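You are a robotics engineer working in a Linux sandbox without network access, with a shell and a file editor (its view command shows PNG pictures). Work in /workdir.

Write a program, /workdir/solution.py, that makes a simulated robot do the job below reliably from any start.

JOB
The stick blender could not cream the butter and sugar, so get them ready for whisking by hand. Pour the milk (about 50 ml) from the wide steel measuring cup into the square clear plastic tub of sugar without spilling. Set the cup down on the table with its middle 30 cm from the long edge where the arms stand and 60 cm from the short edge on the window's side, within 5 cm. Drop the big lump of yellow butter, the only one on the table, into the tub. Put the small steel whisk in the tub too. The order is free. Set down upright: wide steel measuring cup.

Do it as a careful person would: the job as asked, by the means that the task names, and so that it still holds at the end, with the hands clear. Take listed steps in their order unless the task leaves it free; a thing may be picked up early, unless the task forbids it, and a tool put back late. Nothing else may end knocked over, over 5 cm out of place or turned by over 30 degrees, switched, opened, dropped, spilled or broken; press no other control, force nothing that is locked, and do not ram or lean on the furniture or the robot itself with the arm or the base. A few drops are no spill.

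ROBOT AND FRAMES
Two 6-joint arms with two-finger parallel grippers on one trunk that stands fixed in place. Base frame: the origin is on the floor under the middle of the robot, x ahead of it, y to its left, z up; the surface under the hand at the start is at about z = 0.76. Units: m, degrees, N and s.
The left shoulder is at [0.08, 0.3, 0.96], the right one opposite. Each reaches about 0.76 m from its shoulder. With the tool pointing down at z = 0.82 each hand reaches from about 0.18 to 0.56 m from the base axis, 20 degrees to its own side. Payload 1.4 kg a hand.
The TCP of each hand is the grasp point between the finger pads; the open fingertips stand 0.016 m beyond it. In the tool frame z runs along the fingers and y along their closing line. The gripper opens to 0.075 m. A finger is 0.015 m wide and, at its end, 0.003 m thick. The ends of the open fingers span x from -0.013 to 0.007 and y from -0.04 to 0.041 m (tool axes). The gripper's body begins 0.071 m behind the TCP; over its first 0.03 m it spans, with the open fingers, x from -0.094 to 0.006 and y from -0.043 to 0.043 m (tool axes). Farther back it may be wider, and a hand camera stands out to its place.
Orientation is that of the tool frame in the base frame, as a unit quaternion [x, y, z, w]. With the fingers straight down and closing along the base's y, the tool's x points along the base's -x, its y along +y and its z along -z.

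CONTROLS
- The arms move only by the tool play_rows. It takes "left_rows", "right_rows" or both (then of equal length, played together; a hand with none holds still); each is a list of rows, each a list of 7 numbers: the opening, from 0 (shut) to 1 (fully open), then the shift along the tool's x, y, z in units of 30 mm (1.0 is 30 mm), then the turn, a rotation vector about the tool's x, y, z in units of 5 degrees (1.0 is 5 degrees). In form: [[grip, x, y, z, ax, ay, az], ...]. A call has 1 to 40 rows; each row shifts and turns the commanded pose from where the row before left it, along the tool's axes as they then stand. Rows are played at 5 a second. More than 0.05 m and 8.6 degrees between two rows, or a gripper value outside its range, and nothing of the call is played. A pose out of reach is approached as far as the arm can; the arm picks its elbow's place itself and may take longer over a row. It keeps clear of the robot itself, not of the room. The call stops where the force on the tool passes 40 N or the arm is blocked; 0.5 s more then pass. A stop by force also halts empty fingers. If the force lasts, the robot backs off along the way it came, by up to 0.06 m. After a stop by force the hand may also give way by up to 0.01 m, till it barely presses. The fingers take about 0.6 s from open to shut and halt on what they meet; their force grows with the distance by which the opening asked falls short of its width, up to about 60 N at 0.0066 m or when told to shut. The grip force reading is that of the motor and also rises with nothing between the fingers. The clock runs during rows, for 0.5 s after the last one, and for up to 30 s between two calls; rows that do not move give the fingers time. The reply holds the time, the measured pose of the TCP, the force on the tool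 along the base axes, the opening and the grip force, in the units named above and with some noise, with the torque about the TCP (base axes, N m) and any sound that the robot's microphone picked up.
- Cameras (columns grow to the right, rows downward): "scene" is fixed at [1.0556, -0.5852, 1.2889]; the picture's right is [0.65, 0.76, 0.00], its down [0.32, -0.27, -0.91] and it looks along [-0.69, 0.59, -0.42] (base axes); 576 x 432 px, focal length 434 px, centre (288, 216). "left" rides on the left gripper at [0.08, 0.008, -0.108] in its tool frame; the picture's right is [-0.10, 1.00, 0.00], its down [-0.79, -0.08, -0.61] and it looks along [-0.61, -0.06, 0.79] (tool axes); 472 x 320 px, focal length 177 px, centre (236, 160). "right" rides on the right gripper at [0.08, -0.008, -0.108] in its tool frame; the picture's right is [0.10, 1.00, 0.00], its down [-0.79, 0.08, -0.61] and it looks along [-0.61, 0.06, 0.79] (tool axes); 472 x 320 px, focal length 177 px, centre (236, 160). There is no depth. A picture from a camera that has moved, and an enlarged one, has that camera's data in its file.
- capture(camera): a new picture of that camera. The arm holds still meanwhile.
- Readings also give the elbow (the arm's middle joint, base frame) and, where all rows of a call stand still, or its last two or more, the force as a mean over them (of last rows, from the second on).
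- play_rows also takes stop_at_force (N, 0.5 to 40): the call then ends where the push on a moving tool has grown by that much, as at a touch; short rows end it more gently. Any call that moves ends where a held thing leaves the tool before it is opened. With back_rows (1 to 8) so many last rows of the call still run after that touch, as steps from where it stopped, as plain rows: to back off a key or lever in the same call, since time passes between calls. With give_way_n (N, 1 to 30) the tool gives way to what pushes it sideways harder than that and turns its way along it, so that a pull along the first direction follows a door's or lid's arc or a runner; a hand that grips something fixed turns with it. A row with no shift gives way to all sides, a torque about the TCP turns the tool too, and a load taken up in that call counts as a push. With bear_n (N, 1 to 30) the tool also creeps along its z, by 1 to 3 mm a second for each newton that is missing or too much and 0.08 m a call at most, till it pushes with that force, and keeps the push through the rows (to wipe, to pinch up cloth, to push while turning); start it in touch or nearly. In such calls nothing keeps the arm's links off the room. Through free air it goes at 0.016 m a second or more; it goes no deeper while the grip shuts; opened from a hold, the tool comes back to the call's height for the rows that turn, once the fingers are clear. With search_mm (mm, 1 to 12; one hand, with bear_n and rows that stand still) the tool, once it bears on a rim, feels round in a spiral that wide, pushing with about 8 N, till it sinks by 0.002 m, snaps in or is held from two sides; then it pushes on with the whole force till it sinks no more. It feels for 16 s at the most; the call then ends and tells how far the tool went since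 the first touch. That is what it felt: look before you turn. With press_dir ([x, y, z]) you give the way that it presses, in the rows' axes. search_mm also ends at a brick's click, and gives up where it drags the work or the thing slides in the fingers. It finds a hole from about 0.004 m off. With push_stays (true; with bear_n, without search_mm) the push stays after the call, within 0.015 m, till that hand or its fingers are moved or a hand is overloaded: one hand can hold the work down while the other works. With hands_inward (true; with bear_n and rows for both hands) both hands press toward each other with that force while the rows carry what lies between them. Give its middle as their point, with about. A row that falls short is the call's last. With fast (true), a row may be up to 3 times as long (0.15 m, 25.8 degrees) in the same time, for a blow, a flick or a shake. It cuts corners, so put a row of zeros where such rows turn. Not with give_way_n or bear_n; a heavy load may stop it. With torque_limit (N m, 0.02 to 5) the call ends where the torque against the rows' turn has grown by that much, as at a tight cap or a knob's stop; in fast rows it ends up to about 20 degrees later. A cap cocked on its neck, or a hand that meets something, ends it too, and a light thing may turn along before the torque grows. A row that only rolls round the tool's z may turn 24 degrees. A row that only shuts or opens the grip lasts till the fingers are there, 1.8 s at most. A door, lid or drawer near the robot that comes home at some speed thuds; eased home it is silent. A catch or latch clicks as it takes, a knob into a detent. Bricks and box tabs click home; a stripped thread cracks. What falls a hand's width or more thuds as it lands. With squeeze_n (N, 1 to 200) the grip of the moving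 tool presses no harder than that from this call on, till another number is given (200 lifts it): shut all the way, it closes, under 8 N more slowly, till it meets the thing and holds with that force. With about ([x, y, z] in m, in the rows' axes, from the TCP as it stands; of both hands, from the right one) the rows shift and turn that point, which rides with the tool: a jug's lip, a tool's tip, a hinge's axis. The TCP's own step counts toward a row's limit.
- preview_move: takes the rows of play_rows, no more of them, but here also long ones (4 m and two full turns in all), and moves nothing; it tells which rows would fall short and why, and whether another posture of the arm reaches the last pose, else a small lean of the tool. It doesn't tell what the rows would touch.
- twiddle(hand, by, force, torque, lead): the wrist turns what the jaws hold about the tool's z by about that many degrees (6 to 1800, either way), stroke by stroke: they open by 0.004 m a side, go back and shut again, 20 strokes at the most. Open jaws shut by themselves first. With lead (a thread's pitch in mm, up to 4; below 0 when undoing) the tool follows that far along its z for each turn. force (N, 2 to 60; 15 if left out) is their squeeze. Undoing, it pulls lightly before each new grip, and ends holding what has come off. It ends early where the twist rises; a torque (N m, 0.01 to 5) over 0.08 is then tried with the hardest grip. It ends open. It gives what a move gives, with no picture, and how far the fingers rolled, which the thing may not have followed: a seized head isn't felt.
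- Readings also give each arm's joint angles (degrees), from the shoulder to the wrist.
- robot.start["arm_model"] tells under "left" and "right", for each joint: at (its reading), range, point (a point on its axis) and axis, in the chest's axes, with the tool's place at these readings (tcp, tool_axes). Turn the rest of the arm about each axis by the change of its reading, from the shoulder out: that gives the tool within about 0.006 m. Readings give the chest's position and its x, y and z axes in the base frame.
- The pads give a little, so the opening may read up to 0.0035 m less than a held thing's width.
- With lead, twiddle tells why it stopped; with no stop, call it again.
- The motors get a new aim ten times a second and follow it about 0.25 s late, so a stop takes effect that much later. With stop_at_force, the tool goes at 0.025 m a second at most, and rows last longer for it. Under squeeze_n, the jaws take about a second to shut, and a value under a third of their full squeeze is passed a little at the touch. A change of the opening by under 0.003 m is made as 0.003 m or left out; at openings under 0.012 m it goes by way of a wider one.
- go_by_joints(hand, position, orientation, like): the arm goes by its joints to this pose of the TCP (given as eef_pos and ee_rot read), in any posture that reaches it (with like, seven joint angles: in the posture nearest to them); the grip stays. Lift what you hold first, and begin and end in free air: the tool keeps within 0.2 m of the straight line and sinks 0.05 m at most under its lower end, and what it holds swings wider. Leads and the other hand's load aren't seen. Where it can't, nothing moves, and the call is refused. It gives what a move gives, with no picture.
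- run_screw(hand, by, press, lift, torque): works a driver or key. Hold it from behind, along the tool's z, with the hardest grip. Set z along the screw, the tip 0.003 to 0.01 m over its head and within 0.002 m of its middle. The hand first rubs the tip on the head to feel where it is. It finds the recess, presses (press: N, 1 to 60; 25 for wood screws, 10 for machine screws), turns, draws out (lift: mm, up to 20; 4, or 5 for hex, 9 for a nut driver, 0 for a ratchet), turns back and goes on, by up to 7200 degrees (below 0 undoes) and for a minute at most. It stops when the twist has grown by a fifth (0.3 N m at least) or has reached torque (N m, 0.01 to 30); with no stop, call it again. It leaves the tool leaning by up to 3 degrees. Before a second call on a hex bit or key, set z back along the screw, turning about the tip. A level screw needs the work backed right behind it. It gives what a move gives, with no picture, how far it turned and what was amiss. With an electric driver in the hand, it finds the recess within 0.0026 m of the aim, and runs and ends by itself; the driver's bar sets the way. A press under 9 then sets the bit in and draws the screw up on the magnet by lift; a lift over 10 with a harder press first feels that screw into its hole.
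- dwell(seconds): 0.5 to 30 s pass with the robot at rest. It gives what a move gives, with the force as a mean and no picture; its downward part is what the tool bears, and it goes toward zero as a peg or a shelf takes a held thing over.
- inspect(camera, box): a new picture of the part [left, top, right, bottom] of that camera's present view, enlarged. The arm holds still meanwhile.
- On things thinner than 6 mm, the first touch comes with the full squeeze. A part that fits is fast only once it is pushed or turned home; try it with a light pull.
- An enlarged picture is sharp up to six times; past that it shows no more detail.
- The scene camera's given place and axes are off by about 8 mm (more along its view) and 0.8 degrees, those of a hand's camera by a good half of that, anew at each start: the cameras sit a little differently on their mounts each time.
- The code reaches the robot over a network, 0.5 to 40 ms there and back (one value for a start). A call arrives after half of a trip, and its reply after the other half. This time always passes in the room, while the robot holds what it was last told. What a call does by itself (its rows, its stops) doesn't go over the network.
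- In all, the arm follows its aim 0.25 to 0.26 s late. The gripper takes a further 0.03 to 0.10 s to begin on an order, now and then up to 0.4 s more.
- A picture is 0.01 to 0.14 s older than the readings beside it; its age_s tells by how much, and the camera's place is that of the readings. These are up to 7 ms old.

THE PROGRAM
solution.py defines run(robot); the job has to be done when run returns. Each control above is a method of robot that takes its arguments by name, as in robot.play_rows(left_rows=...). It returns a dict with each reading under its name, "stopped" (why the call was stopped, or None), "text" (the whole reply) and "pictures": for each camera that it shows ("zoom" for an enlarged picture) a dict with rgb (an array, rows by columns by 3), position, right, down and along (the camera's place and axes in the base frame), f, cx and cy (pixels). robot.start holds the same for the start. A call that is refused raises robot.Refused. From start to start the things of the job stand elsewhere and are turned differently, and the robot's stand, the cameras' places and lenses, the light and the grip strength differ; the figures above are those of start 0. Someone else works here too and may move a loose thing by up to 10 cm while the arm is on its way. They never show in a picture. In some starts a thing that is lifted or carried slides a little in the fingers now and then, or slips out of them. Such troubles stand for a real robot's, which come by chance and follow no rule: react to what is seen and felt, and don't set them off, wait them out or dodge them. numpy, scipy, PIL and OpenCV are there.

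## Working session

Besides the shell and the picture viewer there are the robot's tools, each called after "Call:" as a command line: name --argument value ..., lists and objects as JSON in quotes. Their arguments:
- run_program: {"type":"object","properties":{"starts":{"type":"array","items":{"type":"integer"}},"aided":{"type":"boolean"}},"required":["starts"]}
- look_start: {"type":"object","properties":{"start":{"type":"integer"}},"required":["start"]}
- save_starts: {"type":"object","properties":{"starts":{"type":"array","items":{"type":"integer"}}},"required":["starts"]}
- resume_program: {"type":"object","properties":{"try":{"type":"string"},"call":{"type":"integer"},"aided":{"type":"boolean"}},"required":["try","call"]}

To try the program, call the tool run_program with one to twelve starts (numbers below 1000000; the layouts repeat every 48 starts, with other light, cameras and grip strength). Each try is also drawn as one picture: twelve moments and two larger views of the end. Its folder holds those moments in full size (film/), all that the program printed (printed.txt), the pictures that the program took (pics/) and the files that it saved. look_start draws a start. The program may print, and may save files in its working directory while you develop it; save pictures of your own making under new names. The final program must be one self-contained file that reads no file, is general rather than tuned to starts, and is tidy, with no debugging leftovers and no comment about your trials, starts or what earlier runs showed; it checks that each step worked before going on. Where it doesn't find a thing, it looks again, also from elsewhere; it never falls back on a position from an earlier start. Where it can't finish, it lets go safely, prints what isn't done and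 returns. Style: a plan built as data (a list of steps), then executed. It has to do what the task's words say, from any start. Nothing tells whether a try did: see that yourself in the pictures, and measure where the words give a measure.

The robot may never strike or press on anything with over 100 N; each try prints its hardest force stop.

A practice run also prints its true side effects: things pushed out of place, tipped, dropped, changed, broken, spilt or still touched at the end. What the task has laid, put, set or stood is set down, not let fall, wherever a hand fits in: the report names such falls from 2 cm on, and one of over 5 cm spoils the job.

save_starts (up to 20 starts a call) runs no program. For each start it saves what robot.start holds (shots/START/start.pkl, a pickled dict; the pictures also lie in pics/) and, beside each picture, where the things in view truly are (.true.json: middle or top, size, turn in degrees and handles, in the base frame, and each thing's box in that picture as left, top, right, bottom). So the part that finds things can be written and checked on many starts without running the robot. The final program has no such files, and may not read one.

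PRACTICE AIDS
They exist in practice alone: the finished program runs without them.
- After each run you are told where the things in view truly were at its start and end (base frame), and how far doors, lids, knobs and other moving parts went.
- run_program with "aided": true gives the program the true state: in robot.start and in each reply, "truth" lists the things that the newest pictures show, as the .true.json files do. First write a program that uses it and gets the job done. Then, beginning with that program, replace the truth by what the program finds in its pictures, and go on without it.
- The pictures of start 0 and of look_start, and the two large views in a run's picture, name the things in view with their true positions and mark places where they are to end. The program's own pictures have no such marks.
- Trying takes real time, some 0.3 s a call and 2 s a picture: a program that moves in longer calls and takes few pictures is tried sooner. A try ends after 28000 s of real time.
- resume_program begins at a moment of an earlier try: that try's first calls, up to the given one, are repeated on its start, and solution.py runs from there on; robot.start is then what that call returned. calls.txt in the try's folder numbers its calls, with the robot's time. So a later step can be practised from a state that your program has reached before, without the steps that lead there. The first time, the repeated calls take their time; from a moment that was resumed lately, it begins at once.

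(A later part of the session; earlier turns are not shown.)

Call:
run_program --starts '[2,9,20,3,18,23]' --aided true

```text
start 2: the program ran to its end; ended at 196 s after 174 calls; force stops 0; side effects: butter broken; picture: runs/015_start2/film.png
truly, at the start (base frame, m): butter piece middle [0.394, -0.17, 0.789], turned -147.0 degrees; clear plastic tub middle [0.659, -0.015, 0.831], turned -109.0 degrees; wide steel measuring cup middle [0.427, 0.165, 0.808], turned 31.0 degrees; small steel whisk middle [0.482, -0.085, 0.783], turned -94.0 degrees; sponge middle [0.4, -0.45, 0.776]; large glass mixing bowl middle [0.704, -0.467, 0.813], turned -90.0 degrees; kitchen scale middle [0.695, 0.47, 0.769], turned -90.0 degrees; steel serving spoon middle [0.752, -0.46, 0.833], turned -173.0 degrees; salt mill plunger middle [0.768, -0.049, 0.878], slid to -0.0 (shut 0.0, open 0.016)
truly, at the end (base frame, m): butter piece middle [0.386, -0.173, 0.789], turned -137.0 degrees; clear plastic tub middle [0.659, -0.015, 0.831], turned -109.0 degrees; wide steel measuring cup middle [0.427, 0.165, 0.808], turned 31.0 degrees; small steel whisk middle [0.482, -0.085, 0.783], turned -94.0 degrees; sponge middle [0.4, -0.45, 0.776]; salt mill plunger middle [0.768, -0.049, 0.878], slid to -0.0 (shut 0.0, open 0.016); steel salt mill middle [0.768, -0.049, 0.812], turned -90.0 degrees; large glass mixing bowl middle [0.704, -0.467, 0.813], turned -90.0 degrees; steel serving spoon middle [0.752, -0.46, 0.833], turned -173.0 degrees; strawberry middle [0.826, -0.14, 0.781], turned 8.0 degrees
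truly, parts that move: salt mill plunger slides from 0 (shut) to 16 (open) mm: -0 at the start, -0 to -0 on the way, -0 at the end
mode V4
32.9 | @34.7 33.6/5 | @28.4 29.3/14 | @30.2 30.0/8 | @30.8 30.0/7 | @28.1 27.8/18 | @29.1 29.0/8 | @25.1 25.2/7 | @25.9 25.2/7 | @23.9 20.4/34 | @19.9 21.1/13 | @19.0 20.2/15 | @18.3 19.7/17 | @18.7 19.9/14 | @21.6 20.9/7 | @19.5 17.3/40 | @17.9 18.2/9 | @18.9 18.5/8 | @18.9 18.5/8 | @18.3 18.5/8 | @18.7 18.5/7 | @17.1 18.0/11 | @17.9 15.8/41 | @17.9 17.3/8 | @19.1 19.2/0

start 9: the program ran to its end; ended at 218 s after 203 calls; force stops 0; side effects: butter broken; picture: runs/015_start9/film.png
truly, at the start (base frame, m): butter piece middle [0.448, -0.146, 0.789], turned -104.0 degrees; clear plastic tub middle [0.601, -0.047, 0.831], turned 68.0 degrees; wide steel measuring cup middle [0.351, 0.017, 0.808], turned -137.0 degrees; small steel whisk middle [0.453, -0.307, 0.783], turned -62.0 degrees; kitchen scale tare button middle [0.609, 0.315, 0.779], slid to -0.0 (shut 0.0, open 0.002); sponge middle [0.4, -0.55, 0.776]; kitchen scale middle [0.695, 0.37, 0.769], turned -90.0 degrees; dial middle [0.61, 0.6, 0.808], turned to 0.0 degrees (shut 0.0, open 355.0); kitchen timer middle [0.61, 0.6, 0.777], turned -90.0 degrees; salt mill plunger middle [0.768, -0.149, 0.878], slid to -0.0 (shut 0.0, open 0.016); steel salt mill middle [0.768, -0.149, 0.812], turned -90.0 degrees; large glass mixing bowl middle [0.704, -0.567, 0.813], turned -90.0 degrees; steel serving spoon middle [0.752, -0.56, 0.833], turned -173.0 degrees; silicone spatula middle [0.74, 0.6, 0.766], turned -90.0 degrees
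truly, at the end (base frame, m): butter piece middle [0.325, -0.111, 0.789], turned -59.0 degrees; clear plastic tub middle [0.601, -0.047, 0.831], turned 68.0 degrees; wide steel measuring cup middle [0.351, 0.017, 0.808], turned -137.0 degrees; small steel whisk middle [0.453, -0.307, 0.783], turned -62.0 degrees; steel salt mill middle [0.768, -0.149, 0.812], turned -90.0 degrees; salt mill plunger middle [0.768, -0.149, 0.878], slid to -0.0 (shut 0.0, open 0.016); kitchen scale tare button middle [0.609, 0.315, 0.779], slid to -0.0 (shut 0.0, open 0.002); sponge middle [0.4, -0.55, 0.776]; dial middle [0.61, 0.6, 0.808], turned to 0.0 degrees (shut 0.0, open 355.0)
truly, parts that move: kitchen scale tare button slides from 0 (shut) to 2 (open) mm: -0 at the start, -0 to -0 on the way, -0 at the end; dial turns from 0 (shut) to 355 (open) degrees: 0 at the start, 0 to 0 on the way, 0 at the end; salt mill plunger slides from 0 (shut) to 16 (open) mm: -0 at the start, -0 to -0 on the way, -0 at the end
mode V4
35.0 | @36.2 35.8/4 | @27.2 28.6/12 | @29.3 29.5/5 | @29.7 29.5/6 | @30.0 28.8/5 | @25.9 27.1/12 | @25.9 26.9/11 | @26.9 26.9/5 | @25.0 25.7/9 | @24.0 24.7/9 | @19.1 17.5/0 | @19.1 19.4/0 | @17.2 17.5/0 | @16.9 16.6/0 | @18.5 18.5/0 | @19.5 19.4/0 | @19.7 19.4/0 | @17.3 17.5/0 | @19.0 19.4/0 | @20.0 19.4/0 | @19.8 19.4/0 | @17.6 17.5/0 | @17.8 17.5/0 | @17.4 17.5/0

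start 20: the program ran to its end; ended at 244 s after 217 calls; force stops 0; side effects: butter broken; picture: runs/015_start20/film.png
truly, at the start (base frame, m): butter piece middle [0.462, -0.054, 0.789], turned -24.0 degrees; clear plastic tub middle [0.609, 0.008, 0.831], turned 108.0 degrees; wide steel measuring cup middle [0.407, 0.116, 0.808], turned -178.0 degrees; baking table top [0.82, 0.14, 0.76], turned -90.0 degrees; small steel whisk middle [0.519, -0.318, 0.783], turned 155.0 degrees; sponge middle [0.45, -0.45, 0.776]; large glass mixing bowl middle [0.754, -0.467, 0.813], turned -90.0 degrees; kitchen scale middle [0.745, 0.47, 0.769], turned -90.0 degrees; steel serving spoon middle [0.802, -0.46, 0.833], turned -173.0 degrees
truly, at the end (base frame, m): butter piece middle [0.463, -0.058, 0.788], turned -12.0 degrees; clear plastic tub middle [0.609, 0.008, 0.831], turned 108.0 degrees; wide steel measuring cup middle [0.407, 0.116, 0.808], turned -178.0 degrees; baking table top [0.82, 0.14, 0.76], turned -90.0 degrees; small steel whisk middle [0.519, -0.318, 0.783], turned 155.0 degrees; sponge middle [0.45, -0.45, 0.776]; steel salt mill middle [0.818, -0.049, 0.812], turned -90.0 degrees; salt mill plunger middle [0.818, -0.049, 0.878], slid to -0.0 (shut 0.0, open 0.016)
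truly, parts that move: salt mill plunger slides from 0 (shut) to 16 (open) mm: -0 at the start, -0 to -0 on the way, -0 at the end
mode V6
35.9 | @36.8 35.6/5 35.6/5 | @35.0 35.6/5 35.5/5 | @36.4 35.3/5 35.3/5 | @36.0 35.1/6 35.2/6 | @27.5 28.9/10 29.3/6 | @24.9 21.4/31 22.5/7 | @23.1 20.0/33 21.2/6 | @20.2 20.8/5 20.0/7 | @19.3 20.2/7 20.2/6 | @18.2 19.7/13 20.2/8 | @20.9 20.2/7 20.2/7 | @19.4 20.1/8 20.3/7 | @19.8 20.1/8 20.1/8 | @19.2 16.3/36 17.6/7 | @18.3 17.6/8 17.5/8 | @19.1 19.5/0 17.7/6 | @17.8 15.6/38 16.8/8 | @19.8 19.9/0 17.0/5 | @18.2 18.1/1 16.8/6 | @18.1 18.0/1 17.2/4 | @19.6 19.2/0 17.0/6 | @19.8 20.0/0 17.5/3 | @16.9 17.3/4 17.3/4 | @17.0 14.8/41 16.2/7

start 3: the program ran to its end; ended at 138 s after 109 calls; force stops 0; side effects: none; picture: runs/015_start3/film.png
truly, at the start (base frame, m): butter piece middle [0.428, 0.005, 0.789], turned -150.0 degrees; clear plastic tub middle [0.54, -0.076, 0.831], turned 7.0 degrees; wide steel measuring cup middle [0.539, 0.086, 0.808], turned 150.0 degrees; small steel whisk middle [0.559, -0.356, 0.783], turned -88.0 degrees; sponge middle [0.45, -0.5, 0.776]; kitchen scale tare button middle [0.659, 0.365, 0.779], slid to -0.0 (shut 0.0, open 0.002); kitchen scale middle [0.745, 0.42, 0.769], turned -90.0 degrees; large glass mixing bowl middle [0.754, -0.517, 0.813], turned -90.0 degrees; steel serving spoon middle [0.802, -0.51, 0.833], turned -173.0 degrees; dial middle [0.66, 0.65, 0.808], turned to 0.0 degrees (shut 0.0, open 355.0); kitchen timer middle [0.66, 0.65, 0.777], turned -90.0 degrees
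truly, at the end (base frame, m): butter piece middle [0.433, 0.002, 0.789], turned -144.0 degrees; clear plastic tub middle [0.54, -0.076, 0.831], turned 7.0 degrees; wide steel measuring cup middle [0.539, 0.086, 0.808], turned 150.0 degrees; small steel whisk middle [0.559, -0.356, 0.783], turned -88.0 degrees; steel salt mill middle [0.818, -0.099, 0.812], turned -90.0 degrees; salt mill plunger middle [0.818, -0.099, 0.878], slid to -0.0 (shut 0.0, open 0.016); kitchen scale tare button middle [0.659, 0.365, 0.779], slid to -0.0 (shut 0.0, open 0.002)
truly, parts that move: kitchen scale tare button slides from 0 (shut) to 2 (open) mm: -0 at the start, -0 to -0 on the way, -0 at the end; dial turns from 0 (shut) to 355 (open) degrees: 0 at the start, 0 to 0 on the way, 0 at the end; salt mill plunger slides from 0 (shut) to 16 (open) mm: -0 at the start, -0 to -0 on the way, -0 at the end
mode 9
34.6 34.7/10 34.8/9 35.0/8 35.0/7 34.6/10 34.9/6 34.6/9 34.9/9 35.1/7 35.8/6 35.0/10 35.3/8 35.4/7 35.4/6 35.8/5 34.9/10 35.4/8 34.9/8 35.1/10 35.2/7 35.9/6 36.0/6 35.6/6 35.0/8 35.2/8 35.8/6 35.0/9 35.2/8 35.8/6 35.1/9 35.8/7 35.7/7 35.4/8 35.0/9 35.1/9 35.1/10 35.6/7 35.9/6 35.7/8 35.1/9 35.7/7 35.5/7 35.5/7 35.0/10 35.1/9

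start 18: the program ran to its end; ended at 140 s after 109 calls; force stops 0; side effects: none; picture: runs/015_start18/film.png
truly, at the start (base frame, m): butter piece middle [0.307, -0.043, 0.789], turned 62.0 degrees; clear plastic tub middle [0.646, 0.006, 0.831], turned -97.0 degrees; wide steel measuring cup middle [0.371, 0.06, 0.808], turned -145.0 degrees; baking table top [0.77, 0.09, 0.76], turned -90.0 degrees; small steel whisk middle [0.598, -0.191, 0.783], turned -51.0 degrees; sponge middle [0.4, -0.5, 0.776]; kitchen scale tare button middle [0.609, 0.365, 0.779], slid to -0.0 (shut 0.0, open 0.002); kitchen scale middle [0.695, 0.42, 0.769], turned -90.0 degrees; large glass mixing bowl middle [0.704, -0.517, 0.813], turned -90.0 degrees; steel serving spoon middle [0.752, -0.51, 0.833], turned -173.0 degrees; dial middle [0.61, 0.65, 0.808], turned to 0.0 degrees (shut 0.0, open 355.0); kitchen timer middle [0.61, 0.65, 0.777], turned -90.0 degrees; salt mill plunger middle [0.768, -0.099, 0.878], slid to -0.0 (shut 0.0, open 0.016); steel salt mill middle [0.768, -0.099, 0.812], turned -90.0 degrees
truly, at the end (base frame, m): butter piece middle [0.311, -0.041, 0.789], turned 52.0 degrees; clear plastic tub middle [0.646, 0.006, 0.831], turned -97.0 degrees; wide steel measuring cup middle [0.371, 0.06, 0.808], turned -145.0 degrees; baking table top [0.77, 0.09, 0.76], turned -90.0 degrees; small steel whisk middle [0.598, -0.191, 0.783], turned -51.0 degrees; kitchen scale tare button middle [0.609, 0.365, 0.779], slid to -0.0 (shut 0.0, open 0.002)
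truly, parts that move: kitchen scale tare button slides from 0 (shut) to 2 (open) mm: -0 at the start, -0 to -0 on the way, -0 at the end; dial turns from 0 (shut) to 355 (open) degrees: 0 at the start, 0 to 0 on the way, 0 at the end; salt mill plunger slides from 0 (shut) to 16 (open) mm: -0 at the start, -0 to -0 on the way, -0 at the end
mode 9
32.6 33.0/9 33.7/6 33.0/9 33.2/7 33.2/8 33.7/6 33.2/8 33.2/8 33.7/6 33.2/10 33.7/7 33.9/7 33.9/7 33.4/9 34.1/6 34.1/6 33.4/10 34.1/6 33.4/10 33.9/8 34.3/6 34.1/7 33.7/10 33.9/9 33.7/10 34.1/7 33.9/9 34.3/5 33.9/10 34.1/9 34.5/7 34.5/7 34.8/6 34.3/9 34.1/9 34.8/6 34.8/7 35.0/6 34.3/8 34.5/8 34.3/9 34.1/9 34.3/7 34.1/9 34.3/8

start 23: the program ran to its end; ended at 135 s after 110 calls; force stops 0; side effects: none; picture: runs/015_start23/film.png
truly, at the start (base frame, m): butter piece middle [0.394, -0.093, 0.789], turned -4.0 degrees; clear plastic tub middle [0.652, -0.175, 0.831], turned 62.0 degrees; wide steel measuring cup middle [0.541, -0.012, 0.808], turned -24.0 degrees; baking table top [0.82, 0.04, 0.76], turned -90.0 degrees; small steel whisk middle [0.422, -0.322, 0.783], turned 40.0 degrees; sponge middle [0.45, -0.55, 0.776]; kitchen scale tare button middle [0.659, 0.315, 0.779], slid to -0.0 (shut 0.0, open 0.002); kitchen scale middle [0.745, 0.37, 0.769], turned -90.0 degrees; dial middle [0.66, 0.6, 0.808], turned to 0.0 degrees (shut 0.0, open 355.0); kitchen timer middle [0.66, 0.6, 0.777], turned -90.0 degrees; salt mill plunger middle [0.818, -0.149, 0.878], slid to -0.0 (shut 0.0, open 0.016)
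truly, at the end (base frame, m): butter piece middle [0.39, -0.095, 0.789], turned -5.0 degrees; clear plastic tub middle [0.652, -0.175, 0.831], turned 62.0 degrees; wide steel measuring cup middle [0.541, -0.012, 0.808], turned -24.0 degrees; small steel whisk middle [0.422, -0.322, 0.783], turned 40.0 degrees; steel salt mill middle [0.818, -0.149, 0.812], turned -90.0 degrees; salt mill plunger middle [0.818, -0.149, 0.878], slid to -0.0 (shut 0.0, open 0.016)
truly, parts that move: kitchen scale tare button slides from 0 (shut) to 2 (open) mm: -0 at the start, -0 to -0 on the way, -0 at the end; dial turns from 0 (shut) to 355 (open) degrees: 0 at the start, 0 to 0 on the way, 0 at the end; salt mill plunger slides from 0 (shut) to 16 (open) mm: -0 at the start, -0 to -0 on the way, -0 at the end
mode 13
34.5 33.4/12 33.7/11 34.1/8 33.2/12 33.2/11 33.9/8 33.4/11 33.4/10 33.7/9 33.2/12 33.2/12 33.2/11 33.2/12 33.2/12 33.7/9 33.2/11 33.2/12 33.2/11 33.2/11 33.2/11 32.8/12 33.0/11 33.0/11 32.8/12 33.2/8 32.8/11 33.2/8 33.0/10 33.0/10 32.6/13 33.2/8 32.8/11 32.8/11 32.8/12 32.8/12 32.8/11 33.0/10 32.8/11 32.8/11 33.2/8 33.0/8 32.6/14 32.6/12 32.6/12 32.8/11
```

```bash
cd /workdir; ls; wc -l src/*.py; cat dev/build.sh; cat dev/mockall.sh; grep -n "SQUEEZE" src/*.py
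```

```text
__pycache__
dev
pics
runs
shots
solution.py
src
start0
v
  209 src/a_geometry.py
  410 src/b_seeing.py
  317 src/c_planning.py
   97 src/d_motion.py
  543 src/e_job.py
 1576 total
cd /workdir; cat src/*.py > solution.py; [ "$1" = log ] && cat dev/logger.py >> solution.py; python3 -m py_compile solution.py; wc -l solution.py
cd /workdir; export OMP_NUM_THREADS=1 OPENBLAS_NUM_THREADS=1
(python3 dev/mock.py 'range(0,36)' $1 > v/m0.txt 2>&1 &  python3 dev/mock.py 'range(0,36)' $2 > v/m1.txt 2>&1; wait); cat v/m0.txt v/m1.txt | sed 's/"All done."/OK/; s/butter/b/g; s/whisk/w/g; s/"[^"]*tub has been moved"/TM/g' | grep '"\|UNREACH\|Error' | cut -c1-330 | head -6; cat v/m0.txt v/m1.txt | grep -c 'All done'
src/e_job.py:6:SQUEEZE = {"butter": 6, "cup": 55, "whisk": 55}
src/e_job.py:289:        hand.set_fingers(0, squeeze_n=SQUEEZE[name])
```

```bash
cd /workdir; cat src/e_job.py
```

```text
# ---------------------------------------------------------------- the job

GOAL_FROM_CORNER = np.array([0.30, -0.60])
SQUEEZE = {"butter": 6, "cup": 55, "whisk": 55}
GRIP_WIDTHS = {"butter": (0.022, 0.068), "cup": (0.008, 0.066), "whisk": (0.008, 0.024)}
FULL_GRIP_ON_SLEEVE = 0.0155
ANYWHERE = on_table(0.5, 0.0), 0.7
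MOST_SEARCHES = 5

# Where a hand looks from: x, y to its own side, z, azimuth to its own side, lean.
LOOKOUTS = [(0.28, 0.2, 1.0, 0, 4), (0.44, 0.16, 1.07, -10, 24)]
WINDOW_LOOKOUT = shift(0.36, 0.52, 1.05) @ pointing(25, 20)
OTHER_LOOKOUTS = [(0.33, 0.06, 1.02, -35, 14), (0.48, 0.33, 1.02, -35, 30), (0.36, 0.42, 1.0, 10, 8)]

Held = namedtuple("Held", "name hand pose opening")


def lookouts(side, table):
    sign = OUTWARD[side]
    return [shift(x, sign * y, z) @ pointing(sign * azimuth, lean) for x, y, z, azimuth, lean in table] + [PARK[side]]


def consensus(sightings, doubted):
    """The pose on which most cameras agree, from (camera, sighting) pairs, and whether they leave little doubt."""
    cameras = np.array([camera for camera, _ in sightings])
    poses = np.array([grounded(seen) for _, seen in sightings])
    ranges = np.array([np.linalg.norm(seen.eye - place_of(seen.pose)) for _, seen in sightings])
    merits = np.array([seen.score - 0.9 * seen.look.least for _, seen in sightings]) ** 2
    for place in doubted:
        merits[np.linalg.norm(place_of(poses) - place, axis=-1) < 0.05] /= 8
    agree = np.linalg.norm(place_of(poses)[:, None] - place_of(poses), axis=-1) < 0.08
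    group = agree[np.argmax(agree @ merits)]
    weights = group * np.sqrt(merits) / np.where(cameras == "scene", 0.4, ranges) ** 2
    weights /= np.sqrt((1.0 * group) @ (cameras[:, None] == cameras)).clip(1)
    yaw = yaw_of(poses[np.argmax(group * merits / ranges)])
    return on_table(*np.average(place_of(poses), 0, weights)[:2], yaw), group.sum() > 1 and group @ merits > 0.1


class Job:
    def __init__(self, robot):
        self.robot = robot
        self.hands = {side: Hand(robot, side) for side in SIDES}
        self.eyes = Eyes(robot, self.hands)
        self.room = Room()
        self.held = None
        self.tub_seen = {}
        self.doubted = {name: [] for name in LOOKS}
        self.searches = dict.fromkeys(LOOKS, 0)
        self.dry_sugar = None
        self.poured = False

    # ---- getting about

    def go(self, hand, tool):
        load = load_of(self.held.name, self.held.pose) if self.held and self.held.hand is hand else None
        if max(gap(hand.aim, tool)) > 1e-3:
            way = free_way(self.room, hand.side, hand.aim, tool, max(hand.width, hand.opening), load=load)
            hand.move(way, BRISK if load is None else STEADY)

    def carry_level(self, end):
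        name, hand, pose, _ = self.held
        ease, way = best_level_way(self.room, name, hand.side, pose, hand.aim @ inverse(pose), end)
        if ease <= -0.1:
            raise Trouble(f"no level way for the {name}")
        hand.move(way, GENTLE)

    def park(self, *sides):
        for side in sides or SIDES:
            if not (self.held and self.held.hand.side == side):
                self.go(self.hands[side], PARK[side])

    def look_down_on(self, side, point, distance):
        """A picture of a point from above, or None where the hand can't get there."""
        tool = vantage(self.room, side, point, distance)
        if tool is None:
            return None
        self.park(OTHER[side])
        self.go(self.hands[side], tool)
        return self.eyes.view(side)

    # ---- finding

    def find(self, names):
        """Looks for things from several places, and from more while one is in doubt; returns the hands' views."""
        sightings, sure, views = {name: [] for name in names}, dict.fromkeys(names, False), []
        found = {name: pose for name, pose in self.room.things.items() if name not in names}

        def look_for_all(camera):
            view = self.eyes.view(camera)
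            for name in names:
                seen = self.eyes.sight(camera, view, name, *ANYWHERE, tub=found.get("tub"))
                if seen:
                    sightings[name].append((camera, seen))
                    found[name], sure[name] = consensus(sightings[name], self.doubted[name])
            view.cached.clear()
            return view

        for table in (LOOKOUTS, OTHER_LOOKOUTS):
            for side in sorted(SIDES, key=lambda side: -gap(self.hands[side].aim, PARK[side])[0]):
                for tool in lookouts(side, table):
                    self.go(self.hands[side], tool)
                    views.append(look_for_all(side))
            look_for_all("scene")
            if all(sure.values()):
                break
        self.room.things.update(found)
        return views

    def find_again(self, name):
        self.searches[name] += 1
        if self.searches[name] <= MOST_SEARCHES:
            self.find([name])
        if self.searches[name] > MOST_SEARCHES or name not in self.room.things:
            raise Trouble(f"the {name} was not found where a hand can take it")

    def survey(self):
        room, views = self.room, self.find(list(LOOKS))
        if "tub" not in room.things:
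            raise Trouble("the tub was not found")
        for camera in ("scene", *SIDES):
            seen = self.eyes.sight(camera, self.eyes.view(camera), "tub", room.things["tub"], 0.055)
            if seen and (camera == "scene" or seen.score > 0.65):
                self.tub_seen[camera] = seen
        self.go(self.hands["left"], WINDOW_LOOKOUT)
        views.append(self.eyes.view("left"))
        backs = [table_edge(view, (0.42, view.eye[1]), (-1, 0), 0.3, 0.4) for view in views]
        backs = [back for back in backs if back is not None]
        side = table_edge(views[-1], (0.5, 0.5), (0, 1), 0.45, 0.35)
        if not backs or side is None:
            raise Trouble("the table's edges were not found")
        room.edge = -np.median(backs)
        room.clutter = Clutter(views, room)
        room.goal = np.array([room.edge, side]) + GOAL_FROM_CORNER

    def measure_corner(self):
        """Takes the table's corner again from close by; what a wrong aim of the camera adds shrinks with the distance."""
        x, y = self.room.goal - GOAL_FROM_CORNER
        view = self.look_down_on("left", np.array([x + 0.02, y - 0.02, TABLE]), 0.19)
        if view:
            back = table_edge(view, (x + 0.05, y - 0.1), (-1, 0), 0.1, 0.16)
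            side = table_edge(view, (x + 0.12, y - 0.05), (0, 1), 0.1, 0.2)
            corner = [x if back is None else (x - back) / 2, y if side is None else side + (side - y) / 3]
            self.room.goal = corner + GOAL_FROM_CORNER

    def watchers(self):
        """The cameras that stand where they stood when they first saw the tub."""
        return [camera for camera in self.tub_seen if camera == "scene" or gap(self.hands[camera].aim, PARK[camera])[0] < 1e-3]

    def follow_tub(self):
        """Keeps the tub's pose up to date; returns whether it has moved."""
        steps, angles = [], []
        for camera in self.watchers():
            known, view = self.tub_seen[camera], self.eyes.view(camera)
            before = grounded(known)
            stayed = max([fit.score for fit in search(view, known.look, before, 0.007, 8, 1) if same_place(fit, known)], default=0)
            if stayed > 0.85 * known.score:
                return False
            seen = self.eyes.sight(camera, view, "tub", before, 0.14)
            if seen and seen.score > max(stayed + 0.05, 0.62 * known.score if camera == "scene" else 0.65):
                if same_place(seen, known):
                    return False
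                steps.append(place_of(grounded(seen)) - place_of(before))
                angles.append(wrap(yaw_of(seen.pose) - yaw_of(before), 90))
        if steps:
            agree = np.linalg.norm(steps - steps[0], axis=-1) < 0.04
            self.move_tub(np.average(steps, 0, agree), angles[0])
        return bool(steps)

    def move_tub(self, step, angle):
        def moved(pose):
            return shift(*step) @ pose @ turn("z", angle)

        self.room.things["tub"] = moved(self.room.things["tub"])
        self.tub_seen = {camera: seen._replace(pose=moved(grounded(seen))) for camera, seen in self.tub_seen.items()}
        self.room.butter_in_tub = None

    def require_tub_in_place(self):
        if self.follow_tub():
            raise Trouble("the tub has been moved")

    def views_of_tub(self):
        """For each camera that has it in sight, an enlarged picture of the tub and its place there."""
        self.follow_tub()
        views = {}
        for camera in self.watchers():
            known = self.tub_seen[camera]
            view = self.eyes.enlarge(camera, self.eyes.view(camera), place_of(known.pose) + [0, 0, 0.11], 0.15)
            fits = search(view, known.look, known.pose, 0.007, 8, 1)
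            if fits and fits[0].score > 0.6 * known.score:
                views[camera] = view, place_of(fits[0].pose)
        return views

    # ---- taking and setting down

    def take(self, name, use):
        """Ends with the thing held in a way that serves its use."""
        checked = None
        for _ in range(8):
            if self.held:
                side, pose = self.held.hand.side, self.held.pose
                if self.held.name == name and use_ease(self.room, use, side, pose) > ENOUGH / 4:
                    return
                self.put_aside()
            if name not in self.room.things:
                self.find_again(name)
            grip = plan_grip(self.room, name, use, ENOUGH) or plan_grip(self.room, name, use, ENOUGH / 4)
            if grip is None:
                self.make_room(name)
                continue
            hand = self.hands[grip.side]
            self.park(OTHER[grip.side])
            seen = self.look_at(hand, name, grip.hold)
            if seen is None:
                continue
            thing = self.close_in(hand, name, grip.hold, seen, checked is not None and gap(checked, seen.pose)[0] < 0.01)
            checked = seen.pose
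            if thing is not None and self.grasp(hand, name, grip.hold, thing):
                if grip.relay is None:
                    return
                self.set_down(grip.relay)
        raise Trouble(f"the {name} could not be taken")

    def make_room(self, name):
        """Where no grasp is to be had: moves the whisk off if it lies in the way, or else looks again."""
        things = self.room.things
        if name != "whisk" and "whisk" in things and not stands_free(self.room, "whisk", things["whisk"]):
            self.take("whisk", None)
            self.put_aside()
            return
        before = things[name]
        self.doubted[name].append(place_of(before))
        self.find_again(name)
        if gap(before, things[name])[0] < 0.03 and not self.room.clutter.leave_out(self.room):
            raise Trouble(f"no hand can take the {name} where it is")

    def look_at(self, hand, name, hold):
        """Sights a thing with the hand turned as for the grasp; None if the grasp has to be planned anew."""
        hand.opening = hold.opening
        for _ in range(3):
            expected = self.room.things[name]
            self.go(hand, look_pose(name, expected, hold.pose))
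            seen = self.eyes.sight(hand.side, self.eyes.view(hand.side), name, expected, 0.17)
            if seen is None:
                self.doubted[name].append(place_of(self.room.things.pop(name)))
                return None
            if not self.can_grasp(hand, name, hold, seen.pose):
                return None
            distance, angle = gap(expected, self.room.things[name])
            if distance < 0.03 and angle < 15:
                return seen
        return None

    def can_grasp(self, hand, name, hold, thing):
        """Notes where a thing has been seen; returns whether the hold can be had there."""
        self.room.things[name] = lying(thing)
        return grasp_ease(self.room, hand.side, name, lying(thing)[None], hold)[0] > 0

    def close_in(self, hand, name, hold, seen, trusted):
        """Sights the thing again from just before the grasp; returns its pose, or None if it has gone."""
        start, thing = hand.aim, grounded(seen) if name == "whisk" else seen.pose
        near = thing @ hold.pose @ shift(z=-0.045)
        hand.move([near], STEADY)
        hand.settle(near)
        view = self.eyes.view(hand.side)
        fit = next(iter(search(view, seen.look, thing, 0.015, 6, 3)), seen._replace(score=0))
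        rivals = [rival.score for rival in search(view, seen.look, thing, 0.13) if gap(rival.pose, fit.pose)[0] > 0.03]
        stayed = fit.score > max(0.65 * seen.score, max(rivals, default=0) - 0.03) and gap(fit.pose, thing)[0] < 0.03
        if stayed:
            thing = grounded(fit) if name == "whisk" else fit.pose
        if trusted or stayed and self.can_grasp(hand, name, hold, thing):
            return thing
        hand.move([start], STEADY)
        return None

    def grasp(self, hand, name, hold, thing):
        """Grasps and lifts a thing; returns whether it is in the hand."""
        tool, feel = thing @ hold.pose, 0.012 * (name == "whisk")
        hand.move([tool @ shift(z=-0.035)], GENTLE)
        hand.settle(tool @ shift(z=-0.035))
        lag = shift(*(place_of(hand.aim) - place_of(hand.tool)))
        if not hand.follow([shift(z=feel / 2) @ lag @ tool], CREEP, stop_at_force=15):
            if feel:
                hand.touch_down(tool[2, 3] - feel)
            else:
                with suppress(Trouble):
                    hand.settle(tool, within=0.004, stop_at_force=15)
        hand.set_fingers(0, squeeze_n=SQUEEZE[name])
        if name == "cup" and hand.width < FULL_GRIP_ON_SLEEVE:
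            hand.set_fingers(hold.opening)
            tool = shift(z=-0.009) @ tool
            hand.follow([shift(z=-0.009) @ hand.aim], CREEP, stop_at_force=15)
            hand.set_fingers(0)
        least, most = GRIP_WIDTHS[name]
        if least < hand.width < most and gap(hand.tool, tool)[0] < 0.025:
            low = hand.tool
            self.held = Held(name, hand, inverse(lying(thing)) @ low, hold.opening)
            if not hand.follow([shift(z=LIFT[name]) @ low], CREEP) and hand.width > least:
                del self.room.things[name]
                return True
            if hand.width > least:
                hand.touch_down(low[2, 3])
        self.let_go(hand, hold.opening)
        return False

    def let_go(self, hand, opening, back=0.07):
        hand.set_fingers(opening)
        self.held = None
        hand.follow([hand.aim @ shift(z=-back)], GENTLE)

    def lower(self, tool, doubt):
        """Lowers the held thing till it bears, which is due at a tool pose, give or take the doubt."""
        name, hand = self.held[:2]
        lag = place_of(hand.aim) - place_of(hand.tool)
        hand.move([shift(lag[0], lag[1], doubt) @ tool], CREEP)
        hand.touch_down(tool[2, 3] - 0.015)
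        if hand.width < GRIP_WIDTHS[name][0]:
            raise Trouble(f"the {name} slipped out")

    def set_down(self, spot):
        name, hand, pose, opening = self.held
        above = shift(z=LIFT[name] - 0.008) @ spot
        if name == "cup" or is_level(hand.aim @ inverse(pose)):
            self.carry_level(above)
        else:
            self.go(hand, above @ pose)
        hand.settle(above @ pose, within=0.004)
        self.lower(spot @ pose, 0.008)
        self.room.things[name] = spot
        self.let_go(hand, opening)

    def put_aside(self):
        """Sets the held thing down on the nearest free spot."""
        name, hand, pose, opening = self.held
        now = hand.aim @ inverse(pose)
        spots = free_spots(self.room, name, lying(now))
        ease = grasp_ease(self.room, hand.side, name, spots, Hold(pose, 1, opening, False))
        effort = np.linalg.norm(place_of(spots) - place_of(now), axis=-1) + np.abs(wrap(yaw_of(spots) - yaw_of(now))) / 1000
        for spot in spots[[k for k in np.argsort(effort - np.minimum(ease, 0.6)) if ease[k] > 0][:40]]:
            if not is_level(now) or best_level_way(self.room, name, hand.side, pose, now, spot)[0] > ENOUGH / 4:
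                return self.set_down(spot)
        raise Trouble(f"there is no room to set the {name} down")

    def recover(self):
        """After a mishap: if the held thing is gone, the hand opens and the thing is looked for anew."""
        if self.held:
            name, hand = self.held[:2]
            hand.set_fingers(0)
            if hand.width < GRIP_WIDTHS[name][0]:
                hand.set_fingers(self.held.opening)
                self.held = None
                hand.follow([shift(z=0.05) @ hand.aim], GENTLE)

    # ---- at the tub

    def choose(self, use):
        self.follow_tub()
        ease, *choice = USES[use](self.room, self.held.hand.side, self.held.pose)
        if ease <= 0:
            raise Trouble(f"the {self.held.name} can't be brought to the tub in this hold")
        return choice

    def drop_butter(self):
        hand = self.held.hand
        tool, = self.choose("drop")
        self.go(hand, shift(z=0.04) @ tool)
        self.require_tub_in_place()
        hand.move([tool], GENTLE)
        hand.settle(tool, within=0.004)
        self.require_tub_in_place()
        hand.set_fingers(min(hand.width + 0.025, FULL_OPENING))
        self.held = None
        hand.move([shift(z=0.04) @ tool], GENTLE)
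        self.park()

    def pour_milk(self):
        _, hand, pose, _ = self.held
        handle, lip = self.choose("pour")
        self.dry_sugar = self.dry_sugar or self.sugar_whiteness()
        tub = self.room.things["tub"]
        rise = rise_over(self.room, hand.side, "cup", pour_poses(tub, handle, lip, 0) @ pose)

        def tilted(tilt):
            return shift(z=np.interp(tilt, [0, 40], [rise, 0])) @ pour_poses(tub, handle, lip, tilt) @ pose

        self.carry_level(tilted(0) @ inverse(pose))
        hand.settle(tilted(0), within=0.004)
        self.require_tub_in_place()
        tilt = 0
        try:
            for further in (15, 50, 85, FULL_TILT):
                lag = shift(*(place_of(hand.aim) - place_of(tilted(tilt))))
                hand.move(lag @ tilted(np.linspace(tilt, further, 8)), CREEP)
                tilt = further
                hand.settle(tilted(tilt), within=0.008)
            self.robot.dwell(seconds=3)
            self.poured = True
        finally:
            hand.follow(tilted(np.linspace(tilt, 0, 20)), STEADY)

    def stand_cup(self):
        ease, spot = best_stand(self.room, self.held.hand.side, self.held.pose)
        if ease <= 0:
            raise Trouble("the cup can't be brought to its place in this hold")
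        self.set_down(spot)

    def insert_whisk(self):
        _, hand, pose, _ = self.held
        tool, = self.choose("insert")
        above = shift(z=rise_over(self.room, hand.side, "whisk", tool)) @ tool
        self.go(hand, above)
        hand.settle(above, within=0.004)
        self.require_tub_in_place()
        try:
            hand.move([shift(z=0.06) @ tool], GENTLE)
            hand.settle(shift(z=0.06) @ tool, within=0.004)
            self.require_tub_in_place()
            self.lower(tool, 0.035)
        except Trouble:
            hand.follow([above], GENTLE)
            raise
        self.let_go(hand, 0.04, 0.035)
        hand.follow([shift(z=0.05) @ hand.aim, above], GENTLE)
        self.room.things["whisk in the tub"] = self.room.things["tub"]
        self.park()

    # ---- checks

    def knows_the_table(self):
        return self.room.goal is not None and bool(self.tub_seen)

    def butter_is_in_tub(self):
        """Whether the cameras agree on a yellow spot low in the tub."""
        x, y, z = mesh(np.arange(-0.03, 0.031, 0.005), np.arange(-0.03, 0.031, 0.005), [0.035, 0.045])
        spots = np.c_[x, y, z]
        shown = [view.at(view.cue("yellow", 2), place + spots) for view, place in self.views_of_tub().values()]
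        if not shown:
            return False
        evidence = np.mean(shown, 0)
        if evidence.max() < 0.6:
            return False
        self.room.butter_in_tub = place_of(self.room.things["tub"]) + np.average(spots, 0, evidence ** 6)
        return True

    def sugar_whiteness(self):
        """For each camera, how bright the sugar is beside the table round the tub."""
        sugar = np.concatenate([rounded_square(0.04, z, 40)[0] for z in (0.006, 0.012, 0.02)])
        table = rounded_square(0.08, 0, 80)[0]
        return {camera: np.percentile(view.at(view.rgb[..., 1], place + sugar), 60)
                / (np.median(view.at(view.rgb[..., 1], place + table)) + 1)
                for camera, (view, place) in self.views_of_tub().items()}

    def milk_is_in_tub(self):
        """Milk turns the sugar white."""
        if not self.poured:
            return False
        now = self.sugar_whiteness()
        return any(now[camera] > 1.08 * dry for camera, dry in self.dry_sugar.items() if camera in now)

    def cup_is_at_goal(self):
        if self.held and self.held.name == "cup":
            return False
        goal = on_table(*self.room.goal)
        for side in SIDES:
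            view = self.look_down_on(side, place_of(goal) + [0, 0, CUP_HEIGHT], 0.26)
            seen = view and self.eyes.sight(side, view, "cup", goal, 0.15)
            if seen:
                cup = self.room.things["cup"] = lying(seen.pose)
                return gap(cup @ shift(x=0.01), goal)[0] < 0.04
        return False

    def whisk_is_in_tub(self):
        """Whether the cameras agree on a whisk that stands in the tub and leans on its rim."""
        x, y, z, azimuth, lean = mesh(*[np.arange(-0.024, 0.025, 0.008)] * 2, [0.04, 0.06, 0.08],
                                      np.arange(0, 360, 10), np.arange(10, 46, 5))
        poses = shift(x, y, z) @ turn("z", azimuth) @ turn("y", 94.4 - lean) @ shift(*-WHISK_BULB)
        scores = [agreement(view, LEANING_WHISK, shift(*place) @ poses, 0.003) for view, place in self.views_of_tub().values()]
        if scores and np.mean(scores, 0).max() > LEANING_WHISK.least:
            return True
        self.room.things.pop("whisk in the tub", None)
        return False

    def hands_are_clear(self):
        return self.held is None and all(gap(hand.tool, PARK[side])[0] < 0.05 for side, hand in self.hands.items())

    def clear_hands(self):
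        if self.held:
            self.put_aside()
        self.park()


# ---------------------------------------------------------------- the plan

Step = namedtuple("Step", "what actions check vital", defaults=[False])
PLAN = [
    Step("find the things and the table's edges",
         [(Job.survey,), (Job.measure_corner,)], Job.knows_the_table, vital=True),
    Step("drop the butter into the tub",
         [(Job.take, "butter", "drop"), (Job.drop_butter,)], Job.butter_is_in_tub),
    Step("pour the milk into the tub",
         [(Job.take, "cup", "pour"), (Job.pour_milk,)], Job.milk_is_in_tub),
    Step("set the cup down at its place",
         [(Job.take, "cup", "stand"), (Job.stand_cup,)], Job.cup_is_at_goal),
    Step("put the whisk into the tub",
         [(Job.take, "whisk", "insert"), (Job.insert_whisk,)], Job.whisk_is_in_tub),
    Step("take the hands clear",
         [(Job.clear_hands,)], Job.hands_are_clear),
]
ATTEMPTS = 4


def carry_out(job, step):
    """Does a step till its check holds; returns whether it does."""
    for _ in range(ATTEMPTS):
        try:
            try:
                for action, *arguments in step.actions:
                    action(job, *arguments)
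            except Trouble as trouble:
                print(f"{step.what}: {trouble}")
                job.recover()
                if job.held:
                    continue
                job.park()
            if step.check(job):
                return True
        except Trouble as trouble:
            print(f"{step.what}: {trouble}")
    return False


def run(robot):
    job, undone = Job(robot), []
    for index, step in enumerate(PLAN):
        if not carry_out(job, step):
            undone += PLAN[index:] if step.vital else [step]
            if step.vital:
                break
    for step in undone:
        print(f"Not done: {step.what}")
    if not undone:
        print("All done.")
```

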